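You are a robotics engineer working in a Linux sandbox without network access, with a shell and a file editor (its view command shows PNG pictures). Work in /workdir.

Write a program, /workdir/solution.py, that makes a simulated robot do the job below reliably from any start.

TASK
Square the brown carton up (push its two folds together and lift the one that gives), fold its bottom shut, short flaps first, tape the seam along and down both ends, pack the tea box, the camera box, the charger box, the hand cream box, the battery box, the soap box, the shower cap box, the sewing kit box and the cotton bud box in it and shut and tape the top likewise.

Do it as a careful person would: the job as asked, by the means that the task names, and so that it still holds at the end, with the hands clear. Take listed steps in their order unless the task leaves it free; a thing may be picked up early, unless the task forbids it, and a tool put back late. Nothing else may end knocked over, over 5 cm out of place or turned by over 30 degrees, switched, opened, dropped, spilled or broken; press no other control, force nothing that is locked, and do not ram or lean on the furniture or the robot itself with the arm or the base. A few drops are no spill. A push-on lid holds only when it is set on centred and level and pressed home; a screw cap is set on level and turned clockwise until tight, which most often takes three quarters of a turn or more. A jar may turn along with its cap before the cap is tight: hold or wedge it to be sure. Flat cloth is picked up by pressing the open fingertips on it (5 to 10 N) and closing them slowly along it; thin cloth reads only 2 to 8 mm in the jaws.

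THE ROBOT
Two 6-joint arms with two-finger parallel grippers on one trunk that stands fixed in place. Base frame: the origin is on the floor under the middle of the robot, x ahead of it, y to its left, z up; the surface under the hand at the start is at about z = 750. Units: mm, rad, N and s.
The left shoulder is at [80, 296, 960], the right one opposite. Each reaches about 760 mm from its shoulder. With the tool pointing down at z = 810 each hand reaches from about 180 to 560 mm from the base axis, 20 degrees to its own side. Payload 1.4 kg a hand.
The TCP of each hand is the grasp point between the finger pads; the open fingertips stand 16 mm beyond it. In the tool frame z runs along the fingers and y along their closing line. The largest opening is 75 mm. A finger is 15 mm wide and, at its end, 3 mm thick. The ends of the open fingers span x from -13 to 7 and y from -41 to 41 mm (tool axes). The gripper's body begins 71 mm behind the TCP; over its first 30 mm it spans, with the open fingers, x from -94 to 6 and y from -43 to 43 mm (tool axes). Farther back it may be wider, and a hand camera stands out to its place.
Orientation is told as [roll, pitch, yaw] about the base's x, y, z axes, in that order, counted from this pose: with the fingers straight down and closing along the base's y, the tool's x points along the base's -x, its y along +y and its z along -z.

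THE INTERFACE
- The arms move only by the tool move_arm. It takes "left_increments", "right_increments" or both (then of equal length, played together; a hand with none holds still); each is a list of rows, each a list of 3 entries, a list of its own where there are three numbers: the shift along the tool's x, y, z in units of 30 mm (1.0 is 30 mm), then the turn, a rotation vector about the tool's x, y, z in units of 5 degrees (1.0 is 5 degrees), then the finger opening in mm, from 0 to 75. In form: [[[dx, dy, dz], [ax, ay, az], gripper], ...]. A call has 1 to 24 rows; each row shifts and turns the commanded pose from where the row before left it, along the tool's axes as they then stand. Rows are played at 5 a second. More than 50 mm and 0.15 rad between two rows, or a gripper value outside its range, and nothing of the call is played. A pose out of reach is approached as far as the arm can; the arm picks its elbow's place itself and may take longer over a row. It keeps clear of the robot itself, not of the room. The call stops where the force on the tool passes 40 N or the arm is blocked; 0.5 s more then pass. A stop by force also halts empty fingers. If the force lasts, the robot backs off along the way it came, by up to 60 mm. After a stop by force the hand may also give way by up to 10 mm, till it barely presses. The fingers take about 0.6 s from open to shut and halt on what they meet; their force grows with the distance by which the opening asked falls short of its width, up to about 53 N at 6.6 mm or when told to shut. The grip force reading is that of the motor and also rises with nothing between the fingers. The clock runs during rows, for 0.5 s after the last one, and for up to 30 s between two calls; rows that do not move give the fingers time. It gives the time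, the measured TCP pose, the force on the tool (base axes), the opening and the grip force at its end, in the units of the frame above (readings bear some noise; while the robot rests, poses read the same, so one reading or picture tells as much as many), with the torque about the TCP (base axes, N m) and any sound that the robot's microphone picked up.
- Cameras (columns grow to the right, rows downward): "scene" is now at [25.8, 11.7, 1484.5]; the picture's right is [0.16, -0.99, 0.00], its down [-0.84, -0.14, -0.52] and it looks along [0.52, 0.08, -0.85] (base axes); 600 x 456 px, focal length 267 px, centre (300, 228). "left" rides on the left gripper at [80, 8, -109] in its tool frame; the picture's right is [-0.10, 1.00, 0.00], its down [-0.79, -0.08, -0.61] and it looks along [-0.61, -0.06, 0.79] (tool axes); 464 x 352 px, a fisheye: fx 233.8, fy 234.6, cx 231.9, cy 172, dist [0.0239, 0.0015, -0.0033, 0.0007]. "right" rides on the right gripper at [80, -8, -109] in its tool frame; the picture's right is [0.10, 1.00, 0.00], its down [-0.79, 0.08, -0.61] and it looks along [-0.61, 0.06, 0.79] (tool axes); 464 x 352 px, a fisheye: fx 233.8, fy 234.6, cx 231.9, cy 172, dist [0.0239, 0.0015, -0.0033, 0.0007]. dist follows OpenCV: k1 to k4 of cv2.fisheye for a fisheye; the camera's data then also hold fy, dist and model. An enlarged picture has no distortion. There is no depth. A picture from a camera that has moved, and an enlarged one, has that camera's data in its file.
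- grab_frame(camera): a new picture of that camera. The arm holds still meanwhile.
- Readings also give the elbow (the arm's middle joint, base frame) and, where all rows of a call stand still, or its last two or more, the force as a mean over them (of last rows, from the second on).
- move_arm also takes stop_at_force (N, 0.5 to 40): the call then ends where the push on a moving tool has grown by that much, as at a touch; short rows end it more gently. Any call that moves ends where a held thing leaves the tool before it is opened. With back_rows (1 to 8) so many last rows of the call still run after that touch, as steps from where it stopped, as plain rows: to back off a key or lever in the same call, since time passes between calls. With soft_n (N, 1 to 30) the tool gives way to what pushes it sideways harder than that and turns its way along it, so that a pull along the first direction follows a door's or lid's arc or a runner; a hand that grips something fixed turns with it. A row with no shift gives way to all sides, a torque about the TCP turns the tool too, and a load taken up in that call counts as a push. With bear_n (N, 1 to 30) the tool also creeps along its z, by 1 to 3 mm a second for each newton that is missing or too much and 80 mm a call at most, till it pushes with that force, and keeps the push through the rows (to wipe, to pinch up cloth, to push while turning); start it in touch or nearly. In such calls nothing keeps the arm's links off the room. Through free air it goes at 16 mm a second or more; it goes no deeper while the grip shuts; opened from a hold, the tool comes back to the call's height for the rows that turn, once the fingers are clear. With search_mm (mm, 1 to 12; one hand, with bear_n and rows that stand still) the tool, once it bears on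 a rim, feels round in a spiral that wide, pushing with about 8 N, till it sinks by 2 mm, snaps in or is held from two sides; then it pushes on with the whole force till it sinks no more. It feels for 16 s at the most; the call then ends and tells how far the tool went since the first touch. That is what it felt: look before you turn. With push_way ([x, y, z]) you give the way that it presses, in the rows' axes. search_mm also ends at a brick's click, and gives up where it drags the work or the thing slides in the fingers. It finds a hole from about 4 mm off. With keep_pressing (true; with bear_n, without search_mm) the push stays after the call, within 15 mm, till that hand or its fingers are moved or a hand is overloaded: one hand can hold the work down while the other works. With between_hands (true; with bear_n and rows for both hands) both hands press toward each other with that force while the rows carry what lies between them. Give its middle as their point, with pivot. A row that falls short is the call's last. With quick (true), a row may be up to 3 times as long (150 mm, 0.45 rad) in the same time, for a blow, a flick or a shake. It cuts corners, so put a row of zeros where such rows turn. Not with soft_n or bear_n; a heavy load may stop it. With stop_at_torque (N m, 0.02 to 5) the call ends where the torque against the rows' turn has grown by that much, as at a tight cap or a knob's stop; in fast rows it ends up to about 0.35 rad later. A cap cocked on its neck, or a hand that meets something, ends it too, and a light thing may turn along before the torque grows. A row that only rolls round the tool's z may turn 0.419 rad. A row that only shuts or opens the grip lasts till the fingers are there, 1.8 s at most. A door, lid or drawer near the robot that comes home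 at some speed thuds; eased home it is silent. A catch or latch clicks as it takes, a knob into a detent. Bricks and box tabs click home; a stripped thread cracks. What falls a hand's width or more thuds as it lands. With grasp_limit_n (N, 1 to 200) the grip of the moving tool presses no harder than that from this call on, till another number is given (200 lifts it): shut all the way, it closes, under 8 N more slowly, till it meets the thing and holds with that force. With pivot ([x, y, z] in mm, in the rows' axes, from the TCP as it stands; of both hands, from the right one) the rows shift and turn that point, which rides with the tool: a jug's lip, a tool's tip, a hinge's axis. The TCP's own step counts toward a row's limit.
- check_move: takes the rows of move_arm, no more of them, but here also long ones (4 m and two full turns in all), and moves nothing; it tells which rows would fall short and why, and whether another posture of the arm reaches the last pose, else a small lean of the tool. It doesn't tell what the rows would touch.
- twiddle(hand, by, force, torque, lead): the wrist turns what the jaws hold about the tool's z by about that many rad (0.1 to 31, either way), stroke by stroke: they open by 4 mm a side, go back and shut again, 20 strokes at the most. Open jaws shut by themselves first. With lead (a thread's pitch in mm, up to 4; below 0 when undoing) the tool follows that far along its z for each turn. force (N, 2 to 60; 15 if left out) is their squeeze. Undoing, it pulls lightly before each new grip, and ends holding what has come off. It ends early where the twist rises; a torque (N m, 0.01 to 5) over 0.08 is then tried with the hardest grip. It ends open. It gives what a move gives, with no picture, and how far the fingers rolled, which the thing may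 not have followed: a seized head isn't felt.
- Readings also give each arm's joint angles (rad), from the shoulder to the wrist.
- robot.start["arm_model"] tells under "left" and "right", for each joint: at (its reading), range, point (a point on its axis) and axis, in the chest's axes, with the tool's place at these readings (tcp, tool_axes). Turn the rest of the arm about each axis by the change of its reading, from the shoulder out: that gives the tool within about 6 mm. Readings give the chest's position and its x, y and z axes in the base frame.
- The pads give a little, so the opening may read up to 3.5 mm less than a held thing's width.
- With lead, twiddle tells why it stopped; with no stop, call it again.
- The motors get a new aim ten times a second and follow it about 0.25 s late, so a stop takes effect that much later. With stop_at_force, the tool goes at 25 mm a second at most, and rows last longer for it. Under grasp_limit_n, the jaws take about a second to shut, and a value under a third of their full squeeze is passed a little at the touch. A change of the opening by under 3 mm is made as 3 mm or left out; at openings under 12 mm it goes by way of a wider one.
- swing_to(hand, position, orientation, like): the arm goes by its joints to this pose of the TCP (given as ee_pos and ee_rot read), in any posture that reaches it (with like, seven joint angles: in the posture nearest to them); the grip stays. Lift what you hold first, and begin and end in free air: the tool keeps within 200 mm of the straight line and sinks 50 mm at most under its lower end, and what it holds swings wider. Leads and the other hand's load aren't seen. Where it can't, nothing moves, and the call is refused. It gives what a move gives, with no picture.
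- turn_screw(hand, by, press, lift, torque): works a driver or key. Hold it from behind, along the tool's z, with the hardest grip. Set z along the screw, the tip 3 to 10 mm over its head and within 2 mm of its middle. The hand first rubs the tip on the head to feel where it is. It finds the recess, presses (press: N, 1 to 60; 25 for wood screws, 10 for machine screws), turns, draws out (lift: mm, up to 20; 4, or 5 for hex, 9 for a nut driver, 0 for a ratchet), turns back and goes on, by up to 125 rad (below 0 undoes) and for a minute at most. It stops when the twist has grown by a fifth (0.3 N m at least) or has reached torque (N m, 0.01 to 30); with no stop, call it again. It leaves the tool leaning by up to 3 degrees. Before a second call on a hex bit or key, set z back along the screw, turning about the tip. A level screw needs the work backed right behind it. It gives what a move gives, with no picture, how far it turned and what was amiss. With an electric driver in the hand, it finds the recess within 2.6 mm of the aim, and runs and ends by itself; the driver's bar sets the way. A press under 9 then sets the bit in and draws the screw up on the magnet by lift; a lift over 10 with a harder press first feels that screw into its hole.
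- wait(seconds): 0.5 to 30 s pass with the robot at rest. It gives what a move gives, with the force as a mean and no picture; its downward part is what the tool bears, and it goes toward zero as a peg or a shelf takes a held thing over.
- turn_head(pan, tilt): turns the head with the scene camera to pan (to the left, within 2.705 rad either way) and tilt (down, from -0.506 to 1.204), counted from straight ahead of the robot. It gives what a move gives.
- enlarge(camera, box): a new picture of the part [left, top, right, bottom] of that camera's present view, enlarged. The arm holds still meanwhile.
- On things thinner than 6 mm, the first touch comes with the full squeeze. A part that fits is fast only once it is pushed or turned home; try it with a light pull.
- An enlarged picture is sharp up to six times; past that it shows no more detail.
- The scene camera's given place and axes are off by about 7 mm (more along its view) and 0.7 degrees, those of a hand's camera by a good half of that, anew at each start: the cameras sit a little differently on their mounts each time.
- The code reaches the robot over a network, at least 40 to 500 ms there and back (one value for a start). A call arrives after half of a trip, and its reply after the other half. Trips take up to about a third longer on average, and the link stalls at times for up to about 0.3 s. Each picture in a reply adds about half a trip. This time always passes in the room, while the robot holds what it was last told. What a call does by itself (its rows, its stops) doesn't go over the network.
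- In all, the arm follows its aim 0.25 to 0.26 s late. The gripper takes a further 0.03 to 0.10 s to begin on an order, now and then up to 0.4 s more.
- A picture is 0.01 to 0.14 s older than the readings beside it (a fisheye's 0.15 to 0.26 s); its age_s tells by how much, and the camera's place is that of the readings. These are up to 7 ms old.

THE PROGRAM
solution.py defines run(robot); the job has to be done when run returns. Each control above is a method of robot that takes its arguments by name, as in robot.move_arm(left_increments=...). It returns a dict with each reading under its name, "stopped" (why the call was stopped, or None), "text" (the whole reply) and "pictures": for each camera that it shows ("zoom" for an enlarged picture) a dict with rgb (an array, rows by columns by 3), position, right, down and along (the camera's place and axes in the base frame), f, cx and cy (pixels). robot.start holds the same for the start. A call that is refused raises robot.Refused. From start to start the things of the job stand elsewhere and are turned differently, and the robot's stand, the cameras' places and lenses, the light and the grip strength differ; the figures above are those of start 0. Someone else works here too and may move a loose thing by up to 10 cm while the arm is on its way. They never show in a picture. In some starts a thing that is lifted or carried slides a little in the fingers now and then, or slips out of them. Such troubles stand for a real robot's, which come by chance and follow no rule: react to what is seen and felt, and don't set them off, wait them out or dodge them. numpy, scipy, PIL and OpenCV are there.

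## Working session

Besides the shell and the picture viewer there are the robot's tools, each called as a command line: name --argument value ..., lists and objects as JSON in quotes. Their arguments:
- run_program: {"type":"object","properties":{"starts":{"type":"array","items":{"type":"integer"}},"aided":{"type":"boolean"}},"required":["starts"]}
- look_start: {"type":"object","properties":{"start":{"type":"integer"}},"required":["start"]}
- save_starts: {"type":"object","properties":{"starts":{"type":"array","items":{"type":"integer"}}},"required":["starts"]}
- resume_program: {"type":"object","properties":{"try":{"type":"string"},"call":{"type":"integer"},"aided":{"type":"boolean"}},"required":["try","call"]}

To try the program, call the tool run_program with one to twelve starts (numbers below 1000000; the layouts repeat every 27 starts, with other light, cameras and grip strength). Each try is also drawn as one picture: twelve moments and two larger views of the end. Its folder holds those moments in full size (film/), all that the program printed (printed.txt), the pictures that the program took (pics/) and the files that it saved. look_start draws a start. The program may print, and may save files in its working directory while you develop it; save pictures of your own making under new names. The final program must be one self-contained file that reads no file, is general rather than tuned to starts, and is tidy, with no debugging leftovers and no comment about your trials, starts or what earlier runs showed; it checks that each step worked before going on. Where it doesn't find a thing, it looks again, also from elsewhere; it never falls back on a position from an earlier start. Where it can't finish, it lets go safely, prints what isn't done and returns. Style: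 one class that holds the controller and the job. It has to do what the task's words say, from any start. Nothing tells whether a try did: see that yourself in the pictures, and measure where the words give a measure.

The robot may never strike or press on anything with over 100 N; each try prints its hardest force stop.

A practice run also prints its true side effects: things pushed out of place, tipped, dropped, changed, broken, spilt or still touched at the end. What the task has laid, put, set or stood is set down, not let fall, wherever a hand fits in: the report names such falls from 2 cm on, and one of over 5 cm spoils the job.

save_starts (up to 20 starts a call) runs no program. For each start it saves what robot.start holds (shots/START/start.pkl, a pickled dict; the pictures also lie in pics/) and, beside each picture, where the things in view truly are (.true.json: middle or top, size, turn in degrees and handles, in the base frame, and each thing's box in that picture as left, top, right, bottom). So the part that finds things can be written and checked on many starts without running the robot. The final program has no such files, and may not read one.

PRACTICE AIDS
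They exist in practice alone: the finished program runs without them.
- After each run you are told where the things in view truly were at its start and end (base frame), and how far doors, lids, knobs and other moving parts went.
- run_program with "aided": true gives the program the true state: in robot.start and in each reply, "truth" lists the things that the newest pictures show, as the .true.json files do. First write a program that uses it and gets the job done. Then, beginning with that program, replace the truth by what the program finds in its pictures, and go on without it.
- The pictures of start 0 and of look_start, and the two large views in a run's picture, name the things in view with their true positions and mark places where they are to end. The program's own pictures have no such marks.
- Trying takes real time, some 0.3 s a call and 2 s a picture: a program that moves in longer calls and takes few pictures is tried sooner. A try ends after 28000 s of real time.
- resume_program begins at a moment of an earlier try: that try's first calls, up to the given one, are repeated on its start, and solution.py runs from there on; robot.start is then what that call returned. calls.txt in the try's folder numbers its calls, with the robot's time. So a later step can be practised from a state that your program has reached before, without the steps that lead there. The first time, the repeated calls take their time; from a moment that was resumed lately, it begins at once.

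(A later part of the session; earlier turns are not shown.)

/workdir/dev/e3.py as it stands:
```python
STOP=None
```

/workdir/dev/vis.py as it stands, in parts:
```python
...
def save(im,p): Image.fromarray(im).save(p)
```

```bash
cd /workdir && sed -n 345,716p src/d_job.py && cat src/g_run.py
```

```text
        R = tool_axes(0.45 * self.v - self.u * sin(25) - Z * cos(25), 0.7 * self.u - self.v)
        return tip_way(self.at(a, b, z), within_reach(RIGHT, self.at(a, b, z), R), 0, -push * Z)

    def bar(self, a, z, lean=44, push=0, b=-6):
        """The right hand with the slope of its fingers level, or less so, and its wrist leaning away from the back flap."""
        R = turn(self.u, 18) @ tool_axes(-self.u * sin(lean) - Z * cos(lean), -self.u)
        return tip_way(self.at(a, b, z), within_reach(RIGHT, self.at(a, b, z), R, (1, 3, 1.2), 0.04), 0, -push * Z)

    def on_left_flap(self, a, z, push=0):
        """The left fingertips over the left short flap."""
        p, R = self.at(a, 24, z), tool_axes(self.u * sin(50) - Z * cos(50), -self.u)
        return tip_way(p, within_reach(LEFT, p, R, (2, 1, 2), 0.04), 0, -push * Z)

    def fold_short_flaps(self):
        """The right hand pulls the left flap down for the left hand to hold, then folds the right one and stays on both."""
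        bar, press, start = self.bar, self.on_left_flap, min(self.folds[0], 20)
        if self.folds[0] < 42:
            arc = [(84 * sin(fold) - 145, 84 * cos(fold) - 2) for fold in (start, 32, 50, 68, 80, 95)]
            self.swing(right=bar(arc[0][0], 150, 30))
            self.settle(RIGHT, tolerance=4)
            self.move(15, right=[bar(*point, 28, push) for point, push in zip(arc, (0, 4, 3, 3, 3, 5))])
            self.note_('pulled')
            self.move(right=[bar(-60, 40, 28), bar(-55, 125, 33)])
        self.swing(left=press(-110, 130), right=bar(10, 130))
        self.move(left=press(-82, 75), right=bar(10, 100))
        self.settle(*HANDS, tolerance=4)
        self.move(15, left=[press(-78, 26, 2), press(-76, 8, 4.5)])
        self.note_('left')
        self.move(15, right=[bar(-10, 55, 44, 3), bar(-30, 20, 44, 3), bar(-33, -2, 46, 5)])
        self.move(right=[bar(-30, 40), bar(-30, 70), bar(-52, 70)])
        self.move(15, right=[bar(-60, 25, 44, 2), bar(-62, -2, 43, 5.5)])
        self.note_('right')
        self.move(left=[press(-80, 30), press(-170, 90)])
        self.see_standing((88, 88, 0, 0), 4, 16)
        self.check_folds(60, -90, -20, -20)

    def check_folds(self, *least):
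        for name, fold, needed in zip(('left', 'right', 'front', 'back'), self.folds, least):
            if fold < needed:
                raise RuntimeError(f'the {name} flap is not shut')

    def on_long_flap(self, side, fold, grip=None, back=0, up=0, push=0):
        """The left hand at the left end of the back (side 1) or front (-1) long flap."""
        flap, pitch = Z * cos(fold) - side * self.v * sin(fold), 6 + back / 7
        fingers = self.u * cos(pitch) - flap * sin(pitch)
        p = self.at(-102 + 84 * side * cos(self.shear) - back, 84 * side, 4 + up) + 60 * flap
        return way(p, tool_axes(fingers, -flap), grip, -push * Z)

    def pinch_long_flap(self, side, fold):
        for deeper in 0, 10:
            self.move(left=self.on_long_flap(side, fold, 60, 45))
            self.settle(LEFT, tolerance=4)
            self.move(left=[self.on_long_flap(side, fold, back=-deeper), way(grip=0)])
            if self.opening(LEFT) > 0.8:
                break
        self.check_pinch(LEFT)

    def swivel(self):
        """Draws the carton's left end in by its pinched flap, until the arms can pass each other in taping."""
        angle = np.clip((17.5 + self.origin @ vec(0.06, 0.082, 0) - self.yaw) / 1.24, 0, 24)
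        pivot, Q = self.at(160, 0, 0), turn(Z, angle)
        forces = {LEFT: -2 * self.v, RIGHT: -5 * Z}
        self.move(8, **{hand: [way(force=forces[hand]), (*loose_way(hand, pivot + Q @ (p - pivot), Q @ R)[:3], forces[hand]),
                               way(force=force)]
                        for hand, (p, R, _, force) in self.want.items()})
        self.set_frame(pivot + Q @ (self.origin - pivot), self.yaw + angle)

    def fold_back_flap(self, fold):
        """Folds the back flap over the short ones with the left hand, and leaves the right fingertips on it."""
        pinch, tip = self.on_long_flap, self.fingertip
        self.swing(left=pinch(1, fold, 60, 70, 25))
        self.pinch_long_flap(1, fold)
        if norm(self.want[RIGHT][0] - self.origin) < 120:
            for push in 9, 0:
                self.move(12, left=[pinch(1, angle, push=2) for angle in (15, 30, 40)])
                self.note_('back 43')
                if self.opening(LEFT) < 5.5 or not push:
                    break
                self.move(12, left=pinch(1, 0))
                self.move(12, right=way(force=-push * Z))
            self.check_pinch(LEFT)
            self.swing(30, right=[self.bar(-45, 70, b=-30), self.bar(0, 130, b=-35)])
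        self.move(12, left=[pinch(1, max(angle, fold), push=2) for angle in (45, 60, 76)])
        self.note_('back 76')
        down, *away = pinch(1, 80), pinch(1, 80, 34, up=12), pinch(1, 80, back=55, up=12)
        self.swing(right=tip(85, 20, 120))
        self.see_standing((87, 87, self.folds[2], 75), (2, 2, 3, 6), 18)
        self.check_folds(50, 50, -20, 50)
        b = (27, 37, 20)[self.tried['back flap'] % 3]
        self.tried['back flap'] += 1
        self.move(15, right=[tip(70, b, 60), tip(70, b, 24)])
        self.move(15, left=down, right=tip(70, b, 14, 6.5))
        self.note_('R on')
        self.move(left=away)
        self.note_('released')
        self.move(12, right=tip(70, b, 7, 8))
        self.note_('back flat')

    def fold_front_flap(self, fold):
        """Folds the front flap with the left hand, and leaves its fingertips on both long flaps."""
        pinch = self.on_long_flap
        self.move(left=pinch(-1, fold, 60, 55, 20))
        self.see_standing((90, 90, fold, 90), (1, 1, 3, 3))
        self.check_folds(70, 70, -20, 70)
        self.tried['back flap'] -= 1
        self.pinch_long_flap(-1, fold)
        self.move(12, left=[pinch(-1, max(angle, fold)) for angle in (15, 30, 45, 60, 76)])
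        self.note_('front')
        self.swivel()
        self.note_('swivelled')
        self.move(left=[way(grip=14), pinch(-1, 50, 50), pinch(-1, 50, back=55, up=8)])
        self.swing(left=self.straddle(-25, 120, a=-130))
        self.see_standing((90, 90, 40, 90), (1, 1, 6, 3))
        self.move(left=self.straddle(-30, 75))
        self.move(12, left=[self.straddle(-57 + 60 * sin(angle), 4 + 60 * cos(angle), turn(self.u, -angle) @ self.v * push)
                            for angle, push in ((15, 0), (35, 0), (55, 1), (72, 2))] + [self.straddle(0, 7, -12 * Z)])
        self.move(right=[way(), self.shifted(RIGHT, 45 * Z, 14), self.fingertip(160, -40, 130)])
        self.park(RIGHT)

    def fold_long_flaps(self):
        front, back = self.folds[2:] * (self.folds[2:] > 12)
        if min(front, back) < 44:
            self.fold_back_flap(back)
            self.fold_front_flap(front)
        else:
            self.swing(left=self.straddle(0, 120, grip=75))
            self.settle(LEFT)
            self.move(12, left=[self.straddle(0, 25, -5 * Z, grip=75), self.straddle(0, 7, -12 * Z)])
        self.see_standing(SHUT, (1, 1, 5, 5))
        self.check_folds(78, 78, 78, 78)

    def straddle(self, b, z, force=ZERO, a=-75, grip=52):
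        """The left hand's open fingertips, one for each long flap."""
        R = tool_axes(self.u * sin(35) - Z * cos(35), -self.u)
        return tip_way(self.at(a, b, z), within_reach(LEFT, self.at(a, b, z), R, (2, 1, 2), 0.04), grip, force)

    # ---------------------------------------------------------------- taping

    def take_gun(self):
        """Picks the lying gun up with the hand camera toward its nose, and anew if it has slipped in the fingers."""
        for _ in range(6):
            self.see_gun(1)
            if not self.gun_is_at(*self.gun_place, 26):
                self.set_gun_aside()
                continue
            if not self.grasp_gun(1):
                continue
            self.contact[RIGHT] = ROLLER
            self.move(15, right=self.gun_path())
            if self.holds_gun():
                self.swing(right=self.roller(240, 70, 12))
            if not self.holds_gun():
                self.forget(RIGHT)
            elif self.see_roller():
                return
            else:
                self.lay_gun_down()
        raise RuntimeError('the tape gun does not stay in the hand')

    def gun_path(self):
        """The gun's way up from where it was taken, and in from the table's front edge if that is near."""
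        (grip, R), base = self.taken[RIGHT], arm_base(RIGHT)
        Q = turn(Z, min(-28, 1.75 * self.table.yaw) - bearing(grip - base))
        inner = base + Q @ (grip - base)
        return [way(grip + 28 * Z, R), way(inner + 70 * Z, Q @ R), loose_way(RIGHT, inner + 200 * Z, Q @ R)]

    def lay_gun_down(self):
        *low, high = self.gun_path()
        self.swing(right=[self.roller(240, 150 if self.upright else 80, 12), high])
        self.move(right=low[::-1])
        self.release(RIGHT, self.taken[RIGHT][0])

    def roller(self, a, z, lean, push=(0, 0), skew=0, b=0):
        """The gun nose down with its roller over the seam; push is along u and z."""
        u = heading(self.yaw - 90 + skew)
        R = turn(u, -4) @ tool_axes(np.cross(Z, u), u * sin(lean) - Z * cos(lean))
        return way(self.at(a, b, z) - R @ self.contact[RIGHT], R, 0, push[0] * self.u + push[1] * Z)

    def see_roller(self):
        """Holds the roller beside the carton's right end and finds where it sits in the hand. Whether it was found."""
        for a in 165, 195:
            self.move(right=self.roller(a, 35, 12))
            self.settle(RIGHT)
            p, R = self.pose(RIGHT)
            guess = p + R @ ROLLER
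            shift, match = find_roller(self.zoom(guess, 110), guess, R, (R * (5, 5, 12)).T, self.table_tint)
            self.report_roller(ROLLER + shift @ R, match)
            if match > 0.55:
                self.contact[RIGHT] = ROLLER + shift @ R
                return True
        return False

    def see_roller_on_top(self):
        """Corrects the right hand's readings by where the roller is seen to stand on the carton."""
        self.feel(RIGHT, Z, 25)
        p, R = self.pose(RIGHT)
        guess = p + R @ self.contact[RIGHT]
        shift, match = find_roller(self.zoom(guess, 110), guess, R, 9 * np.array([X, Y]), self.table_tint)
        self.report_roller(self.contact[RIGHT] + shift @ R, match)
        if match > 0.5:
            self.correct(RIGHT, shift)

    def roll(self, *path):
        """Rolls the gun along a path. Gives what was heard: a rip is tape running off, a snap is tape parting."""
        self.sounds = []
        self.move(8, fragile=True, right=list(path))
        return re.findall('rip|snap', ' '.join(self.sounds)) or ['nothing']

    def anchor(self, z, force=ZERO, back=0, grip=None):
        """The left fingertips on the far left corner of the shut carton, out of the gun's way."""
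        R = tool_axes(heading(-100) * sin(66) - Z * cos(66), -Z) @ turn(Z, -55)
        p = self.at(-80, 64, z) - back * R[:, 2]
        return tip_way(p, within_reach(LEFT, p, R), grip, force)

    def start_tape(self):
        """Lays tape up the right end and on over its edge in one piece, while the left hand holds the flaps down."""
        roller = self.roller
        for again, push in enumerate((-4.5, -5.5, -6, -6.5)):
            if again and not self.see_roller():
                break
            self.move(15, right=roller(158, -46, 12))
            self.settle(RIGHT)
            self.move(8, right=[roller(134, -46, 12), roller(134, -46, 12, (push, 0))])
            self.feel(RIGHT, self.u, 25)
            self.troller()
            end = self.roll(roller(134, -46, 12, (push, 0)), roller(134, -6, 12, (push, 0.5)))
            edge = self.roll(roller(134, 14, 12), roller(130, 34, 12), roller(105, 32, 12), roller(107, 19, 12),
                             roller(107, 19, 12, (0, -7)))
            self.see_roller_on_top()
            top = self.roll(roller(105, 19, 12, (0, -7)), roller(35, 19, 12, (-0.5, -7)))
            self.sealed |= 'rip' in top
            self.troller()
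            if end[-1] == top[-1] == 'rip' and 'snap' not in edge + top:
                return
            self.move(15, right=[roller(35, 19, 12), roller(60, 120, 12), roller(170, 120, 12)])
        raise RuntimeError('the tape does not take')

    def finish_tape(self):
        """Lays the tape on along the seam and down the left end, and tears it off."""
        skew = np.clip(45 - self.yaw, 0, min(16, 17 - self.contact[RIGHT][2] / 5))

        def roller(a, z, lean, push=(0, 0)):
            return self.roller(a, z, lean, push, skew * min(lean / 54, 1))

        self.move(left=[self.straddle(0, 7), self.straddle(0, 50), self.straddle(30, 70, a=-200)])
        self.swing(left=self.anchor(50, back=40, grip=0))
        self.move(left=self.anchor(25))
        self.move(12, left=[self.anchor(10), self.anchor(10, (-12 if self.upright else -15) * Z)])
        for a, lean in (-25, 27), (-88, 50):
            self.roll(roller(a, 19, lean, (-0.5, -7)))
            self.see_roller_on_top()
        self.roll(roller(-110, 19, 54, (-0.5, -7)))
        self.note_('far edge')
        self.troller()
        self.move(8, right=[roller(-120, 19, 55), roller(-148, 18, 58)])
        for _ in range(3):
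            self.move(8, right=[roller(-150, -8, 58), roller(-137, -8, 58), roller(-137, -8, 58, (4.5, 0))])
            self.feel(RIGHT, self.u, 25)
            heard = self.roll(*[roller(-137, z, lean, (4.5, -0.5)) for z, lean in ((-8, 58), (-30, 58), (-50, 54))])
            self.note_('down')
            self.troller()
            self.move(8, right=[roller(-137, -48, 54), roller(-160, -42, 52)])
            if heard[0] == 'rip':
                break
            skew -= 3
        self.move(left=[self.anchor(10), self.anchor(24, back=8), self.anchor(55, back=30)])
        self.park(LEFT)
        self.move(right=self.roller(-170, 75, 40, skew=skew))

    def tape(self):
        """Tapes the seam of the flaps that the left hand holds down, and checks the tape."""
        self.take_gun()
        self.start_tape()
        self.finish_tape()
        self.lay_gun_down()
        self.park()
        self.see_standing(SHUT, (1, 1, 5, 5), 25)
        view = self.zoom(self.origin, 150)
        covered, left_end = taped_share(view, self.table_tint, self.origin, self.yaw), end_is_taped(view, self.origin, self.yaw)
        self.report_tape(left_end, covered)
        if covered < 0.97 or not left_end:
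            raise RuntimeError('the tape does not cover the seam and both ends')
        self.taped, self.creased, self.folds = True, False, vec(*SHUT)

    def on_front_flap(self, fold, grip=None, back=0):
        """The right hand's pinch from above on the middle of the front flap."""
        Q = turn(self.u, -fold)
        R = Q @ tool_axes(-self.u * sin(15) - Z * cos(15), self.u)
        return loose_way(RIGHT, self.at(0, -84, 4) + Q @ ((62 + back) * Z), R, grip)

    def haul(self, centre, yaw):
        """Draws the open carton to a place by its front flap, which is bent out of the short flaps' way if they are up."""
        fold, pinch = self.folds[2], self.on_front_flap
        self.swing(right=[pinch(fold / 2, 55, 110), pinch(fold, 55, 60)])
        self.settle(RIGHT, tolerance=4)
        self.move(right=[pinch(fold), way(grip=0)])
        self.check_pinch(RIGHT)
        if self.stacks and not self.creased:
            self.move(15, right=[pinch(angle) for angle in (-15, -30, -10)])
            self.folds[2] = fold = -3
        self.set_frame(np.r_[centre[:2], self.origin[2]], yaw)
        self.move(12, right=[pinch(fold), way(grip=34)])
        self.move(right=pinch(fold, back=70))
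        self.rise(RIGHT)
        self.see_standing(self.folds, 5, 18)

    def close(self, centre, yaw):
        """Folds the open end shut at a place and tapes it, going on from how far that has got."""
        if self.lying or not self.creased:
            if self.stacks:
                self.haul(self.origin, self.yaw)
            self.erect(centre, yaw)
            self.crease_short_flaps()
        elif self.sealed:
            self.slide(centre + vec(-42, -28, 0), 29)
        elif self.folds[2] < 20 and (norm((self.origin - centre)[:2]) > 30 or abs(self.yaw - yaw) > 8):
            self.haul(centre, yaw)
        if max(self.folds[2:]) < 20:
            self.fold_short_flaps()
        self.fold_long_flaps()
        self.tape()

    def hook(self, hand, centre, yaw, pitch, gap=0, squeeze=0):
        """The pad of the outer one of the open fingers on an end wall, the inner finger beside a long wall."""
        inward, slant = heading(yaw - 90) * SIDE[hand], heading(yaw) * cos(pitch) - Z * sin(pitch)
        R = tool_axes(inward * sin(36) + slant * cos(36), np.cross(slant, heading(yaw - 90)))
        return way(centre - (124 + gap) * inward - R @ self.contact[hand], R, 75, squeeze * inward)

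    def lay_down(self, to_centre, to_yaw):
        """Takes the carton between both hands and lays it on its back, its open end toward the robot."""
        start, yaw = self.at(0, -64, -45), self.yaw
        end = to_centre + 5 * heading(to_yaw) + 152 * Z
        self.contact = {hand: TIP + 37.5 * SIDE[hand] * Y for hand in HANDS}
        self.swing(**{hand: loose_way(hand, *self.hook(hand, start + 95 * Z, yaw, 45, 60)[:3]) for hand in HANDS})
        self.move(**self.both(self.hook, (start + 20 * Z - 15 * self.v, yaw, 35, 60), (start - 10 * self.v, yaw, 30, 25)))
        self.settle(*HANDS, tolerance=4)
        self.note_('near')
        self.move(8, **self.both(self.hook, (start, yaw, 30, 12), (start, yaw, 30), (start, yaw, 30, 0, 7)))
        self.note_('squeezed')
        for stage in ((start + 50 * Z + 20 * X, yaw, 32, 0, 7), ((start + end) / 2 + 84 * Z, to_yaw, 38, 0, 7),
                      (end + 70 * Z - 30 * X, to_yaw, 47, 0, 7), (end - 10 * Z, to_yaw, 47, 0, 7)):
            self.move(10, **self.both(self.hook, stage))
            self.note_('turning')
        self.move(10, **self.both(self.hook, (end, to_yaw, 47), (end + 12 * Z, to_yaw, 50, 25), (end + 80 * Z, to_yaw, 50, 40)))
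        self.contact = {hand: TIP for hand in HANDS}
        self.set_frame(to_centre, to_yaw)

    def slide(self, centre, yaw):
        """Slides the carton, lying or standing with its taped end up, to a place."""
        for attempt in range(4):
            place, top = np.r_[centre[:2], self.origin[2]], 176 if self.lying else 7
            if norm(self.origin - place) < (30 if self.lying else 20) + 4 * attempt and abs(self.yaw - yaw) < 6 + 4 * self.lying:
                return
            self.drag([(-80, 0, top), (80, 0, top)], place, yaw + 0.12 * (yaw - self.yaw))
            self.set_frame(place, yaw)
            self.park()
            self.see_squared((self.lying, self.upright, self.folds))

    def turn_over(self):
        """Stands the carton on its taped bottom, by way of its back, ready for packing."""
        centre, yaw = TURNING_PLACE
        if not self.upright:
            self.slide(centre, yaw)
            self.lay_down(centre + 57 * X, yaw)
            self.rise()
            self.see_squared((True, True, OPEN), (False, True, OPEN), (False, False, SHUT))
        if not self.upright:
            raise RuntimeError('the carton does not turn over')
        if self.lying:
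            self.slide(centre + 57 * X, yaw)
        self.erect(*PACKING_PLACE)
        self.splay()

    # ---------------------------------------------------------------- the whole job

    def let_go(self, hand):
        """Sets down what a hand holds, opens it and takes it clear."""
        self.move(**{hand: way(*self.pose(hand))})
        if hand in self.taken and self.opening(hand) > 10:
            height = self.taken[hand][0][2]
            try:
                self.put_back(hand)
            except RuntimeError:
                self.release(hand, np.r_[self.pose(hand)[0][:2], height])
        else:
            self.forget(hand)
            self.move(**{hand: [way(grip=max(40, self.want[hand][2])), self.withdrawn(hand, 45)]})
        self.rise(hand)

    def attempt(self, step):
        """Tries a step up to four times, with the hands taken clear after each failure. Whether it worked."""
        troubles = RuntimeError, ValueError, self.robot.Refused
        for again in range(4):
            try:
                if again and self.squared:
                    self.see_anew()
                step()
                return True
            except troubles as trouble:
                self.report_trouble()
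                print('Trouble:', trouble)
            for hand in RIGHT, LEFT:
                with suppress(*troubles):
                    self.let_go(hand)
        return False

    def work(self):
        steps = {'finding the things': self.take_stock,
                 'laying the tape gun ready': self.set_gun_aside,
                 'clearing the work area': self.clear_work_area,
                 'squaring the carton': self.open_carton,
                 'shutting and taping the bottom': lambda: self.close(*BOTTOM_PLACE),
                 'turning the carton over': self.turn_over,
                 'packing the boxes': self.pack,
                 'shutting and taping the top': lambda: self.close(*TOP_PLACE)}
        undone = list(steps)
        while undone and self.attempt(steps[undone[0]]):
            undone.pop(0)
        if self.gun_home and not self.attempt(lambda: self.shift_gun(*self.gun_home)):
            undone.append('putting the tape gun back')
        print('Not done: ' + ', '.join(undone) + '.' if undone else 'The carton is packed and taped.')


def run(robot):
    Packer(robot).work()
```

```bash
cd /workdir && grep -n "" runs/171_start1107/log.txt | sed -n '/lying/,+30p' | cut -c1-220 | head -70; sed -n 165,182p runs/171_start1107/calls.txt | cut -c1-200; cat tmp/loader.py | head -30; ls runs/171_start1107 runs/171_start1107/film
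```

```text
33:--ck 170 lying t 282.8
34:TROUBLE 174 <lambda>:2296 close:1769 erect:1388 stand_up:1358 check_pinch:1345
35:Trouble: the left hand does not hold its flap
36:TEXT 180 left hand out of reach, approached as far as the arm can: row 6 (row 6: the arm would meet the robot's body; short by 6.0 mm and 0.0 rad)
37:184 carton 489 -111 -19 35 -5 5 1 -1 L q=0.95 
38:TEXT 187 left hand out of reach, approached as far as the arm can: row 2 (row 2: the arm would meet the robot's body; short by 15.0 mm and 0.035 rad)
39:TEXT 188 left hand out of reach, approached as far as the arm can: row 1 (row 1: the arm would meet the robot's body; short by 37.0 mm and 0.07 rad)
40:TROUBLE 188 <lambda>:2296 close:1769 erect:1388 stand_up:1356 move:698 play:799 halt:804
41:Trouble: a hand could not get there
42:198 carton 489 -111 -19 35 -5 4 1 0 L q=0.94 
43:199 carton 489 -111 -19 35 -5 4 0 0 L q=0.94 
44:TEXT 202 left hand out of reach, approached as far as the arm can: row 2 (row 2: the arm would meet the robot's body; short by 13.0 mm and 0.035 rad)
45:TEXT 203 left hand out of reach, approached as far as the arm can: row 1 (row 1: the arm would meet the robot's body; short by 34.0 mm and 0.07 rad)
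46:TROUBLE 203 <lambda>:2296 close:1769 erect:1388 stand_up:1356 move:698 play:799 halt:804
47:Trouble: a hand could not get there
48:TEXT 209 left hand out of reach, approached as far as the arm can: row 2 (row 2: the arm would meet the robot's body; short by 28.0 mm and 0.017 rad)
49:210 carton 489 -111 -19 35 -4 5 0 -1 L q=0.94 
50:211 carton 489 -111 -19 35 -5 4 0 0 L q=0.93 
51:TEXT 215 left hand out of reach, approached as far as the arm can: row 2 (row 2: the arm would meet the robot's body; short by 17.0 mm and 0.052 rad)
52:TEXT 216 left hand out of reach, approached as far as the arm can: row 1 (row 1: the arm would meet the robot's body; short by 39.0 mm and 0.087 rad)
53:TROUBLE 216 <lambda>:2296 close:1769 erect:1388 stand_up:1356 move:698 play:799 halt:804
54:Trouble: a hand could not get there
55:TEXT 222 the left forearm leant on something, up to 6 N
56:227 gun [ 407. -592.] 31 m=0.83 None
57:240 gun [ 523. -377.] 3 m=0.83 None
58:Not done: shutting and taping the bottom, turning the carton over, packing the boxes, shutting and taping the top.
165 269.4 s move_arm
166 271.7 s move_arm
167 276.3 s move_arm
168 280.6 s move_arm
169 282.8 s move_arm
170 283.0 s enlarge
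171 286.3 s move_arm
172 287.7 s move_arm
173 288.7 s move_arm
174 291.3 s move_arm
175 292.1 s move_arm
176 294.2 s move_arm
177 295.0 s move_arm
178 295.9 s move_arm
179 296.7 s move_arm
180 298.8 s move_arm
181 300.8 s move_arm
182 301.8 s swing_to
import sys, traceback
sys.path.insert(0, '/workdir/dev')
_log = open('log.txt', 'w', buffering=1)
import types
sys.modules['exp'] = types.ModuleType('exp'); _G = sys.modules['exp'].__dict__
for _f in "tmp/all.py dev/d.py dev/e1.py dev/e3.py".split():
    _src = open('/workdir/' + _f).read()
    open('src_' + _f.split('/')[-1], 'w').write(_src)
    exec(compile(_src, _f, 'exec'), _G)
def run(robot):
    out = sys.stdout
    sys.stdout = _log
    try:
        _G['run'](robot)
    except Exception:
        traceback.print_exc(file=_log); print(traceback.format_exc()[-120:], file=out)
    sys.stdout = out
runs/171_start1107:
calls.txt
ck_140_221.2.pkl
ck_170_282.8.pkl
ck_29_44.6.pkl
ck_44_69.6.pkl
film
film.png
log.txt
pics
printed.txt
solution.py
src_all.py
src_d.py
src_e1.py
v_0009_carton.pkl
v_0029_carton.pkl
v_0031_gun.pkl
v_0033_gun.pkl
v_0043_gun.pkl
v_0049_box.pkl
v_0063_box.pkl
v_0079_box.pkl
v_0095_box.pkl
v_0111_box.pkl
v_0125_box.pkl
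v_0143_carton.pkl
v_0149_carton.pkl
v_0154_carton.pkl
v_0170_carton.pkl
v_0184_carton.pkl
v_0198_carton.pkl
v_0199_carton.pkl
v_0210_carton.pkl
v_0211_carton.pkl
v_0227_gun.pkl
v_0240_gun.pkl

runs/171_start1107/film:
00_0s.png
01_26s.png
02_45s.png
03_67s.png
04_93s.png
05_116s.png
06_138s.png
07_175s.png
08_221s.png
09_281s.png
10_331s.png
11_398s.png
```

```bash
cd /workdir && cat dev/d.py | head -150; cat dev/e1.py dev/e3.py dev/mk.sh
```

```text
import sys, pickle, glob, time, os
np.set_printoptions(precision=1,suppress=True,linewidth=200)
class Dev(Packer):
    def __init__(s,robot,resume=None,old=None):
        s.T={}; s.n=0; s.cam=None
        Packer.__init__(s,robot)
        s.note(robot.start)
        if resume=='auto':
            import pickle
            key=(round(robot.start['t'],1),tuple(robot.start['left_ee_pos']),tuple(robot.start['right_ee_pos'])); resume=None
            if 'DRY' in globals(): f=DRYCK
            else: f=max((f for f in glob.glob(f'/workdir/runs/1*/ck_*_*.pkl')+glob.glob(f'/workdir/runs/2*/ck_*_*.pkl') if abs(float(f[:-4].split('_')[-1])-key[0])<2 and np.allclose(pickle.load(open(f,'rb'))['key'],key[1]+key[2],atol=2)),key=os.path.getmtime)
            s.__dict__.update(pickle.load(open(f,'rb'))); s.tr=0; s.n0=s.n
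        if resume:
            s.__dict__.update(pickle.load(open(glob.glob(f'/workdir/runs/{resume[0]:03d}_*{resume[2] if len(resume)>2 else ""}/ck_{resume[1]}.pkl')[0],'rb')))
        if old:
            cmd,grip,mem,s.n,s.T=pickle.load(open(glob.glob(f'/workdir/runs/{old[0]:03d}_*/ck_{old[1]}.pkl')[0],'rb')); s.cam=mem.get('cam')
            s.sent={h:tuple(cmd[h][:2]) for h in HANDS}; s.want={h:way(*cmd[h][:2],grip[h]) for h in HANDS}
    def note(s,r):
        for t in r.get('truth') or []: s.T[t['name']]=t
        if r.get('pictures'): s.lasttruth=r.get('truth') or []
        if 'scene' in r.get('pictures',{}): s.cam={k:v for k,v in r['pictures']['scene'].items() if k!='rgb'}
    def call(s,c,**a):
        r=Packer.call(s,c,**a); s.n+=1; s.note(r)
        if r.get('stopped'): print('STOP',s.n,r['stopped'][:110])
        for l in r['text'].split('\n'):
            if not l.startswith(('t:','left_','right_','chest','head pan','heard','left joints','right joints','stopped','stops so')) and c=='move_arm' and l.strip(): print('TEXT',s.n,l[:200])
        return r
    def ck(s,tag=''):
        s.key=(*s.reading['left_ee_pos'],*s.reading['right_ee_pos']); s.stage=tag
        pickle.dump({k:v for k,v in s.__dict__.items() if k not in('robot','reading','last')},open(f'ck_{s.n}_{round(s.reading["t"],1)}.pkl','wb')); print('--ck',s.n,tag,'t',s.reading['t'])
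    def view_of(s,c,pic):
        v=Packer.view_of(s,c,pic); s.last=(c,pic,v.position,v.axes,np.packbits(v.clear>0)); return v
    def keep(s,kind,*a): pickle.dump((s.last,getattr(s,'table_tint',None),a),open(f'v_{s.n:04d}_{kind}.pkl','wb'))
    def report(s,g,box,seen,score):
        t=s.T.get(g.name+' box'); s.keep('box',g,box,seen,t)
        print(f"{s.n} {g.name[:5]} {g.hand[0]} {'grasp' if g.width else 'pull'} c={g.cost:.0f} pitch={np.degrees(np.arcsin(-g.R[2,2])):.0f} at={box.centre.round()} d={(seen.centre-box.centre).round()},{seen.yaw-box.yaw:.0f} sc={score:.1f}",t and f"true={(seen.centre-t['centre']).round()},{wrap(seen.yaw-t['yaw'],180):.0f} tilt={t.get('tilt')}")
    def report_carton(s,x,fit):
        st,f=fit[2:]
        out=''; tr=None
        if s.reading.get('truth') or s.T:
            s.T={t['name']:t for t in s.lasttruth}|{k:v for k,v in s.T.items() if 'carton' not in k}
            if any('brown carton' in k for k in s.T):
                oo,R,sh,n=s.tcarton(); c=oo+R@vec(85*cos(sh),0,86*sin(sh)); ax=R[:,2]@(Z if st[0] else heading(f[3]))
                tr=(c,bearing(R[:,0])+90,sh if ax>0 else 180-sh); out=f'err={(f[:2]-c[:2]).round()} {f[3]-tr[1]:.1f} sh{f[4]-tr[2]:.0f}'
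        s.keep('carton',st,x,f,tr); print(f'{s.n} carton',*f[[0,1,3,4,5,6,7,8] if sum(abs(f[5:]))>2 else [0,1,3,4]].round().astype(int),'SL'[st[0]],f'q={fit.quality:.2f}',out,end=''); s.ang2()
    def calibrate(s,sv):
        print('sightings',[len(sv[h][0]) for h in HANDS],[bool(sv[h][1].any()) for h in HANDS]); Packer.calibrate(s,sv)
        print('cal',*[np.degrees(s.offset[h]) for h in HANDS],*s.mount.values())
        if s.T: print('world',np.mean([b.centre-s.T[n+' box']['centre'] for n,b in s.boxes.items() if n+' box' in s.T],0))
    def brief(s,h=None):
        if h:
            e=s.pose(h)[0]-s.want[h][0]
            if norm(e)>3.5: print('    err',sys._getframe(1).f_code.co_name,e.round(),'op',s.opening(h))
            return
        for h in HANDS:
            p,R=s.pose(h); c,C=s.want[h][:2]; d=p+R@s.contact[h]-s.origin; e=p+R@s.contact[h]-c-C@s.contact[h]; A=np.c_[s.u,s.v,Z]
            if abs(d@s.u)<260: print(f'{h[0]} tip={(d@A).round()} err={(e@A).round()} op={s.opening(h)}',end=' ')
        print()
    def show(s,*hs,tag=''):
        for h in hs or HANDS:
            p,R=s.pose(h); c,C=s.want[h][:2]
            print(f"{tag} {h[0]} p={p} err={p-c} {np.degrees(rotvec(R@C.T))} F={s.reading[h+'_wrist_force']} op={s.opening(h)}")
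    def pic(s,c='scene'): return s.call('grab_frame',camera=c)['pictures'][c]
    def zo(s,P,w=130):
        from vis import proj
        if s.cam is None: s.pic()
        u=np.clip(proj(s.cam,P),[w,w*.76],[600-w,456-w*.76]); s.T={k:v for k,v in s.T.items() if 'carton' not in k}
        s.call('enlarge',camera='scene',box=[int(b) for b in(u[0]-w,u[1]-w*.76,u[0]+w,u[1]+w*.76)]); s.ang()
    def ang(s):
        print('   ',{''.join(w[0] for w in n.replace('brown carton ','').replace('back','Back').split()):round(t['now']) for n,t in sorted(s.T.items()) if 'now' in t}, [s.T['brown carton'][k] for k in('centre','yaw','tilt')] if 'brown carton' in s.T else None,[x[7:] for x in s.sounds]); s.sounds=[]

    # ---- truth in place of vision
    def fresh(s,P=None,w=150):
        s.T={k:v for k,v in s.T.items() if 'carton' not in k}
        if P is None: s.pic()
        else:
            from vis import proj
            if s.cam is None: s.pic()
            u=np.clip(proj(s.cam,P),[w,w*.76],[600-w,456-w*.76]); s.call('enlarge',camera='scene',box=[int(b) for b in(u[0]-w,u[1]-w*.76,u[0]+w,u[1]+w*.76)])
    def tcarton(s):
        """front wall centre, axes (u, toward top flaps, inward), shear"""
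        T={k.replace('brown carton','').strip():t for k,t in s.T.items() if 'brown carton' in k}
        def res(x):
            R=Rotation.from_rotvec(x[3:6]).as_matrix(); t=vec(cos(x[6]*50),0,sin(x[6]*50)); A=vec(-120,0,2); B=vec(120,0,2); n=vec(t[2],0,-t[0])
            W={'front':ZERO,'right':B+85*t+1.8*n,'left':A+85*t-1.8*n,'back':(A+B)/2+170*t+vec(0,0,1.8+6*cos(x[6]*50)**8)}; out=[]; w=lambda p:x[:3]*100+R@p
            for k,e in T.items():
                p=k.split()
                if k=='': out.append(w(ZERO)-e['centre'])
                elif k=='inside': out.append(w(vec(0,-45,86))-e['top'])
                elif p[1]=='wall':
                    out+=[w(W[p[0]])-e['centre'],.7*(w({'right':B,'left':A+170*t,'back':B+170*t}[p[0]])-e['pivot'])]
                else: out.append(w(W[p[0]]+Y*(1 if p[1]=='top' else -1)*(46.6 if p[0] in('left','right') else 51))-e['pivot'])
                if 'axis' in e:
                    d={'wall':Y,'front':X,'back':X,'left':t,'right':t}['wall' if p[1]=='wall' else p[0]]; out.append(60*np.cross(R@d,e['axis']))
                if 'yaw' in e: out.append([60*sin(bearing(R[:,0])-e['yaw'])])
                if k.endswith('wall') and 'now' in e: out.append([3*(x[6]*50-(180-e['now'] if p[0]=='back' else e['now']))])
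            return np.concatenate(out)
        best=min((least_squares(res,np.r_[4.5,-1,8.5,rotvec(turn(Z,-90)@turn(X,-a)),b]) for a,b in((0,.04),(0,1.5),(90,1.7),(180,1.8),(270,1.8))),key=lambda r:r.cost); x=best.x
        return x[:3]*100,Rotation.from_rotvec(x[3:6]).as_matrix(),x[6]*50,len(T)
    def where(s,P=None,w=150,tag=''):
        s.fresh(P,w)
        if getattr(s,'rc',0): s.pic('right')
        o,R,sh,n=s.tcarton(); c=o+R@vec(85*cos(sh),0,86*sin(sh))
        print(f'  {tag} mid=%d,%d,%d'%tuple(c),f'y{bearing(R[:,0])+90:.0f} phi{np.degrees(np.arctan2(-R[2,1],R[2,2]))%360:.0f} r{np.degrees(R[2,0]):.0f} sh{sh:.0f}',end=''); s.ang2(); return o,R,sh,c
    def ang2(s):
        print('',*[''.join(w[0] for w in n.replace('brown carton ','').replace('back','Back').split()[:2])+str(round(t['now'])) for n,t in sorted(s.T.items()) if 'now' in t and 'flap' in n and abs(t['now'])>3],*[x[7:] for x in s.sounds]); s.sounds=[]
    def report_gun(s,p,yaw,m):
        t={t['name']:t for t in s.lasttruth}.get('blue tape gun') if getattr(s,'lasttruth',0) else None
        s.keep('gun',[p+ring(r,np.arange(0,361,10))@turn(Z,-yaw) for r in(37.5,55)]+[p+np.array([[-108,-11,15],[12,-11,15],[12,11,15],[-108,11,15],[-108,-11,15]])@turn(Z,-yaw)])
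        print(s.n,'gun',p[:2].round(),round(yaw),f'm={m:.2f}',t and f"err={(p-t['handles'][0]-48*heading(t['yaw']))[:2].round()} {yaw-t['yaw']:.0f} tilt={t['tilt']}")
    def note_(s,tag):
        if getattr(s,'quiet',0) or not s.T: return
        o=s.where(s.origin if s.origin[2]>800 else None,130,tag=f'{s.n} {tag}')
        if s.origin[2]>800 and tag not in('turning','near','squeezed') and norm((o[3]-s.origin)[:2])>45: raise RuntimeError('carton moved')
    def troller(s):
        if not s.T or s.quiet: return
        s.T.pop('blue tape gun',0); s.pic(); s.T.get('blue tape gun') or s.pic('right')
        if 'blue tape gun' not in s.T: return
        t=s.T['blue tape gun']; d=vec(*t['centre'])-t['handles'][0]
        p,R=s.pose(RIGHT); n=unit(R[:,2]-unit(d)*(unit(d)@R[:,2])); e=unit(d); f=np.cross(n,e)
        ang=np.degrees(np.arctan2(17.7,93.7)); a=e*cos(ang)+f*sin(ang); b=e*sin(ang)-f*cos(ang)
        r=vec(*t['centre'])+141*a-50*b; A=np.c_[s.u,s.v,Z]
        print('  roller true',(r-s.origin)@A,'read',(p+R@s.contact[RIGHT]-s.origin)@A); return r,p+R@ROLLER
    def report_roller(s,x,m):
        p,R=s.pose(RIGHT); s.keep('gun',[p+(x+12*heading(np.arange(0,361,10))-26*Z)@R.T]); print(s.n,'roller',x-ROLLER,'m=%.2f'%m,'seen',(p+R@x-s.origin)@np.c_[s.u,s.v,Z]); s.troller()
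    def roll(s,*a):
        t=s.tr; s.tr=0; r=Packer.roll(s,*a); s.tr=t; print(s.n,'lays',r,*[x[7:] for x in s.sounds],end=' '); s.sounds=[]; s.brief(); return r
    def report_lift(s,d): print(s.n,'lifted %.1f'%d)
    def report_tape(s,h,c): s.keep('gun',[]); print(s.n,'tape heard',h,'covered %.2f'%c)
    def report_trouble(s):
        import traceback
        print('TROUBLE',s.n,*['%s:%d'%(f.name,f.lineno) for f in traceback.extract_tb(sys.exc_info()[2]) if 'all.py' in f.filename][1:])
    def report_packed(s):
        if not s.T: return
        s.zoom(s.origin,150); A=np.c_[s.u,s.v,Z]
        print('  in:',*['%s %d,%d,%d y%d t%d'%(t['name'][:4],*(vec(*t['centre'])-s.origin)@A+(0,0,91.6),wrap(t['yaw']-s.yaw+90,180),t.get('tilt',0)) for t in s.lasttruth if t['name'].endswith(' box') and t['name'][:-4] not in s.boxes],*[x[7:] for x in s.sounds],sep=' | '); s.sounds=[]
    def force(s,h):
        q=inverse(h,*s.read_pose(h))[0]; d=inverse(h,*s.sent[h])[0]-q
        J=np.stack([give(h,q[None],e[None],s.contact[h])[0] for e in np.eye(3)],1)
        F=np.linalg.lstsq(J/LAG[:,None],d/LAG,rcond=None)[0]; A=np.c_[s.u,s.v,Z]
        print('   ',h[0],'defl',np.degrees(d),'F',F@A,'read',vec(*s.reading[h+'_wrist_force'])@A)
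    def play(s,rows,*a,**k):
        if 'wall' in s.fixtures:
            for h in rows:
                q=np.array([r[0] for r in rows[h]]); p,R=forward(h,q); H=np.concatenate(hand_parts(rows[h][-1][1]))
                if s.load[h][0]: H=np.r_[H,np.r_[grid(range(-108,20,16),(-12,12),(-16,16)),grid((140,187,200),(10,33,45),(-25,25)),np.concatenate([vec(82,-25,z)+55*heading(np.arange(0,360,30)) for z in(-25,25)])]*np.sign([s.load[h][1][0]]*2+[1])]
                P=p[:,None]+H@R.transpose(0,2,1)
                sw=-SIDE[h]*np.degrees(q[:,0]); e=arm_base(h)+heading(sw)*(20+UPPER*np.sin(q[:,1:2]))+Z*UPPER*np.cos(q[:,1:2]); w=p-R@vec(44,0,200)
                A=np.concatenate([np.linspace(arm_base(h)+0*e,e,8),np.linspace(e,w,8)])
def ends(s):
    for h in HANDS:
        p=s.at(-250*SIDE[h],-20,70); R=tool_axes(s.u*SIDE[h]*.2-Z,-s.u*SIDE[h])
        s.swing(**{h:loose_way(h,p,R,75)}); s.pic(h); s.park(h)
def _wrap(name,tag):
    f=getattr(Packer,name)
    def g(s,*a):
        if name=='open_carton': Dev.moved=1
        t=tag(s) if callable(tag) else tag+'2'*(s.upright and name not in('pack','splay')); s.quiet=t in QUIET; s.tr=(t in TRACE)+2*(t+'!' in TRACE)
        r=f(s,*a); s.tr=0; s.ck(t)
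        if t==STOP: raise SystemError('stop')
        return r
    setattr(Dev,name,g)
for _n,_t in dict(take_stock='stock',set_gun_aside='gun',clear_work_area='cleared',open_carton='lying',erect=lambda s:'moved' if s.stacks else 'upright' if s.taped else 'stand',crease_short_flaps='creased',fold_short_flaps='short',fold_long_flaps='long',tape='taped',splay='splayed',pack='packed').items(): _wrap(_n,_t)
REST=dict(stand='crease_short_flaps fold_short_flaps fold_long_flaps tape',creased='fold_short_flaps fold_long_flaps tape',short='fold_long_flaps tape',long='tape',taped='',upright='splay',splayed='')
DONE=dict(stock=1,gun=2,cleared=3,lying=4,stand=5,creased=5,short=5,long=5,taped=5,upright=6,splayed=6,packed=7,moved=8,creased2=8,short2=8,long2=8,taped2=8)
def run(robot):
    s=Dev(robot,'auto' if robot.start['t']>0 else None); st=getattr(s,'stage',None); k=[0]
    def attempt(step):
        k[0]+=1
        if k[0]<DONE.get(st,0): return True
        if k[0]==DONE.get(st,0):
            todo=[lambda:[getattr(s,n)() for n in REST.get(st.rstrip('2').replace('moved','stand'),'').split()]]
            return Packer.attempt(s,lambda:(todo.pop() if todo else step)())
        return Packer.attempt(s,step)
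    Dev.attempt=lambda _,step:attempt(step)
    s.work()
    if s.taped and s.stacks and 'DRY' not in globals(): ends(s)
QUIET=('short','long','taped','short2','long2','taped2'); TRACE=(); STOP=None
STOP=None
#!/bin/sh
# loader for development runs: the program is the given files, run in order
cat > /workdir/solution.py <<EOT
import sys, traceback
sys.path.insert(0, '/workdir/dev')
_log = open('log.txt', 'w', buffering=1)
import types
sys.modules['exp'] = types.ModuleType('exp'); _G = sys.modules['exp'].__dict__
for _f in "$*".split():
    _src = open('/workdir/' + _f).read()
    open('src_' + _f.split('/')[-1], 'w').write(_src)
    exec(compile(_src, _f, 'exec'), _G)
def run(robot):
    out = sys.stdout
    sys.stdout = _log
    try:
        _G['run'](robot)
    except Exception:
        traceback.print_exc(file=_log); print(traceback.format_exc()[-120:], file=out)
    sys.stdout = out
EOT
```

```bash
cd /workdir && sed -n 20,34p runs/171_start1107/log.txt | cut -c1-200; cat > solution.py <<'EOF'
def run(robot):
    robot.enlarge(camera='scene', box=[220,100,480,298])
    robot.grab_frame(camera='left')
EOF
cp solution.py tmp/peek.py; cat tmp/raw.py
```

```text
    err pick [ 4. -1.  3.] op 67.3
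    err put [4. 2. 2.] op 45.9
111 tea l grasp c=10 pitch=75 at=[363. 144. 773.] d=[-3. -4. -3.],-4 sc=2.5 None
    err put [ 2. -2.  3.] op 60.5
125 cotto l grasp c=15 pitch=52 at=[417. -79. 773.] d=[-6.  5. -0.],-1 sc=2.0 None
    err pick [-3.  3. -3.] op 39.8
    err put [3. 1. 2.] op 39.1
--ck 140 cleared t 221.2
143 carton 392 -124 12 2 L q=0.84 
149 carton 480 -152 2 2 L q=0.79 
154 carton 493 -160 1 2 L q=0.77 
164 lifted 16.0
170 carton 487 -115 3 71 L q=0.89 
--ck 170 lying t 282.8
TROUBLE 174 <lambda>:2296 close:1769 erect:1388 stand_up:1358 check_pinch:1345
import sys; sys.path.insert(0,'/workdir/dev')
from off import *
ims=[kept(f'runs/{sys.argv[1]}*t{a.split(":")[0]}/v_{int(a.split(":")[1]):04d}_*')[1] for a in sys.argv[3:]]
tile(ims,min(len(ims),int(1500/600/float(sys.argv[2]))),float(sys.argv[2]))
```

resume_program --try "171_start1107" --call 171

```text
start 1107: the program ran to its end; ended at 287 s after 2 calls; force stops 0; side effects: none; picture: runs/172_start1107/film.png
truly, at the start (base frame, mm): brown carton middle [375.0, -38.0, 752.0], turned -78.0 degrees; tea box middle [364.0, 145.0, 773.0], turned -100.0 degrees; brown carton inside top [331.0, -47.0, 838.0], turned -78.0 degrees; camera box middle [471.0, 197.0, 772.0], turned -64.0 degrees; charger box middle [549.0, 111.0, 767.0], turned 169.0 degrees; hand cream box middle [350.0, 265.0, 768.0], turned 124.0 degrees; battery box middle [646.0, 132.0, 764.0], turned 36.0 degrees; soap box middle [647.0, 229.0, 762.0], turned 177.0 degrees; shower cap box middle [362.0, 346.0, 762.0], turned -168.0 degrees; sewing kit box middle [495.0, 290.0, 760.0], turned 75.0 degrees; cotton bud box middle [628.0, -119.0, 761.0], turned -148.0 degrees; brown carton front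 bottom flap middle [283.0, -57.0, 752.0], turned to 0.0 degrees (shut 90.0, open 0.0); brown carton left bottom flap middle [279.0, -22.0, 759.0], turned to 0.0 degrees (shut 90.0, open 0.0); brown carton left wall middle [367.0, -4.0, 759.0], turned to 2.0 degrees (shut 90.0, open 0.0); brown carton back bottom flap middle [317.0, -223.0, 762.0], turned to 0.0 degrees (shut 90.0, open 0.0); brown carton back wall middle [409.0, -205.0, 762.0], turned to 178.0 degrees (shut 90.0, open 0.0)
truly, at the end (base frame, mm): brown carton middle [481.0, -88.0, 752.0], turned -87.0 degrees; tea box middle [579.0, 369.0, 773.0], turned 9.0 degrees; brown carton inside top [437.0, -90.0, 838.0], turned -87.0 degrees; camera box middle [550.0, 466.0, 772.0], turned 20.0 degrees; charger box middle [362.0, 464.0, 767.0], turned -151.0 degrees; hand cream box middle [350.0, 265.0, 768.0], turned 124.0 degrees; battery box middle [456.0, 401.0, 764.0], turned 19.0 degrees; soap box middle [647.0, 229.0, 762.0], turned 177.0 degrees; shower cap box middle [362.0, 346.0, 762.0], turned -168.0 degrees; sewing kit box middle [495.0, 290.0, 760.0], turned 75.0 degrees; cotton bud box middle [677.0, 385.0, 761.0], turned -173.0 degrees; brown carton back bottom flap middle [390.0, -147.0, 916.0], turned to 0.0 degrees (shut 90.0, open 0.0); brown carton left bottom flap middle [386.0, 2.0, 835.0], turned to -0.0 degrees (shut 90.0, open 0.0); brown carton back wall middle [484.0, -142.0, 916.0], turned to 108.8 degrees (shut 90.0, open 0.0); brown carton left wall middle [476.0, 6.0, 835.0], turned to 71.2 degrees (shut 90.0, open 0.0); brown carton right bottom flap middle [399.0, -241.0, 833.0], turned to 0.0 degrees (shut 90.0, open 0.0)
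truly, parts that move: brown carton front bottom flap turns from 90 (shut) to 0 (open) degrees: 0 at the start, 0 to 0 on the way, 0 at the end; brown carton left bottom flap turns from 90 (shut) to 0 (open) degrees: 0 at the start, 0 to 0 on the way, -0 at the end; brown carton left wall turns from 90 (shut) to 0 (open) degrees: 2 at the start, 2 to 120.9 on the way, 71.2 at the end; brown carton back bottom flap turns from 90 (shut) to 0 (open) degrees: 0 at the start, 0 to 0 on the way, 0 at the end; brown carton back wall turns from 90 (shut) to 0 (open) degrees: 178 at the start, 59.1 to 178 on the way, 108.8 at the end; brown carton back top flap turns from 90 (shut) to 0 (open) degrees: 0 at the start, 0 to 0 on the way, 0 at the end; brown carton left top flap turns from 90 (shut) to 0 (open) degrees: 0 at the start, 0 to 0 on the way, -0 at the end; brown carton front top flap turns from 90 (shut) to 0 (open) degrees: 0 at the start, 0 to 0 on the way, 0 at the end
```

resume_program --try "171_start1107" --call 173

```text
start 1107: the program ran to its end; ended at 289 s after 2 calls; force stops 0; side effects: post carton left bottom is still touched; post carton back bottom is still touched; picture: runs/173_start1107/film.png
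truly, at the start (base frame, mm): brown carton middle [375.0, -38.0, 752.0], turned -78.0 degrees; tea box middle [364.0, 145.0, 773.0], turned -100.0 degrees; brown carton inside top [331.0, -47.0, 838.0], turned -78.0 degrees; camera box middle [471.0, 197.0, 772.0], turned -64.0 degrees; charger box middle [549.0, 111.0, 767.0], turned 169.0 degrees; hand cream box middle [350.0, 265.0, 768.0], turned 124.0 degrees; battery box middle [646.0, 132.0, 764.0], turned 36.0 degrees; soap box middle [647.0, 229.0, 762.0], turned 177.0 degrees; shower cap box middle [362.0, 346.0, 762.0], turned -168.0 degrees; sewing kit box middle [495.0, 290.0, 760.0], turned 75.0 degrees; cotton bud box middle [628.0, -119.0, 761.0], turned -148.0 degrees; brown carton front bottom flap middle [283.0, -57.0, 752.0], turned to 0.0 degrees (shut 90.0, open 0.0); brown carton left bottom flap middle [279.0, -22.0, 759.0], turned to 0.0 degrees (shut 90.0, open 0.0); brown carton left wall middle [367.0, -4.0, 759.0], turned to 2.0 degrees (shut 90.0, open 0.0); brown carton back bottom flap middle [317.0, -223.0, 762.0], turned to 0.0 degrees (shut 90.0, open 0.0); brown carton back wall middle [409.0, -205.0, 762.0], turned to 178.0 degrees (shut 90.0, open 0.0)
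truly, at the end (base frame, mm): brown carton middle [483.0, -54.0, 753.0], turned -99.0 degrees; tea box middle [579.0, 369.0, 773.0], turned 9.0 degrees; brown carton inside top [438.0, -47.0, 839.0], turned -99.0 degrees; camera box middle [550.0, 466.0, 772.0], turned 20.0 degrees; hand cream box middle [350.0, 265.0, 768.0], turned 124.0 degrees; battery box middle [456.0, 401.0, 764.0], turned 19.0 degrees; soap box middle [647.0, 229.0, 762.0], turned 177.0 degrees; sewing kit box middle [495.0, 290.0, 760.0], turned 75.0 degrees; cotton bud box middle [677.0, 385.0, 761.0], turned -173.0 degrees; brown carton left bottom flap middle [402.0, 16.0, 809.0], turned to -0.2 degrees (shut 90.0, open 0.0); brown carton front bottom flap middle [390.0, -39.0, 752.0], turned to 0.9 degrees (shut 90.0, open 0.0); brown carton back bottom flap middle [368.0, -168.0, 863.0], turned to 1.2 degrees (shut 90.0, open 0.0); brown carton left wall middle [491.0, 2.0, 810.0], turned to 39.7 degrees (shut 90.0, open 0.0); brown carton back wall middle [461.0, -182.0, 865.0], turned to 140.3 degrees (shut 90.0, open 0.0); brown carton right bottom flap middle [365.0, -224.0, 806.0], turned to 0.0 degrees (shut 90.0, open 0.0); brown carton left top flap middle [580.0, -12.0, 812.0], turned to -0.0 degrees (shut 90.0, open 0.0)
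truly, parts that move: brown carton front bottom flap turns from 90 (shut) to 0 (open) degrees: 0 at the start, 0 to 0.9 on the way, 0.9 at the end; brown carton left bottom flap turns from 90 (shut) to 0 (open) degrees: 0 at the start, -0.2 to 0 on the way, -0.2 at the end; brown carton left wall turns from 90 (shut) to 0 (open) degrees: 2 at the start, 2 to 71.2 on the way, 39.7 at the end; brown carton back bottom flap turns from 90 (shut) to 0 (open) degrees: 0 at the start, 0 to 1.3 on the way, 1.2 at the end; brown carton back wall turns from 90 (shut) to 0 (open) degrees: 178 at the start, 108.8 to 178 on the way, 140.3 at the end; brown carton right bottom flap turns from 90 (shut) to 0 (open) degrees: 0 at the start, 0 to 0 on the way, 0 at the end; brown carton left top flap turns from 90 (shut) to 0 (open) degrees: -0 at the start, -0 to -0 on the way, -0 at the end
```

```bash
cd /workdir && ls runs/172*/pics runs/173*/pics; cat > tmp/pk.py <<'EOF'
import sys,glob
from PIL import Image
fs=[f for r in sys.argv[1:] for f in sorted(glob.glob(f'runs/{r}_*/pics/*.png')) if '000_' not in f]
ims=[Image.open(f).convert('RGB').resize((600,456)) for f in fs]
c=min(2,len(ims)); W=Image.new('RGB',(600*c,456*((len(ims)+c-1)//c)))
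for i,m in enumerate(ims): W.paste(m,(600*(i%c),456*(i//c)))
W.save('tmp/a.png'); print(fs)
EOF
python3 tmp/pk.py 172 173
```

```text
runs/172_start1107/pics:
207_zoom.json
207_zoom.png
208_left.json
208_left.png

runs/173_start1107/pics:
210_zoom.json
210_zoom.png
211_left.json
211_left.png
['runs/172_start1107/pics/207_zoom.png', 'runs/172_start1107/pics/208_left.png', 'runs/173_start1107/pics/210_zoom.png', 'runs/173_start1107/pics/211_left.png']
```

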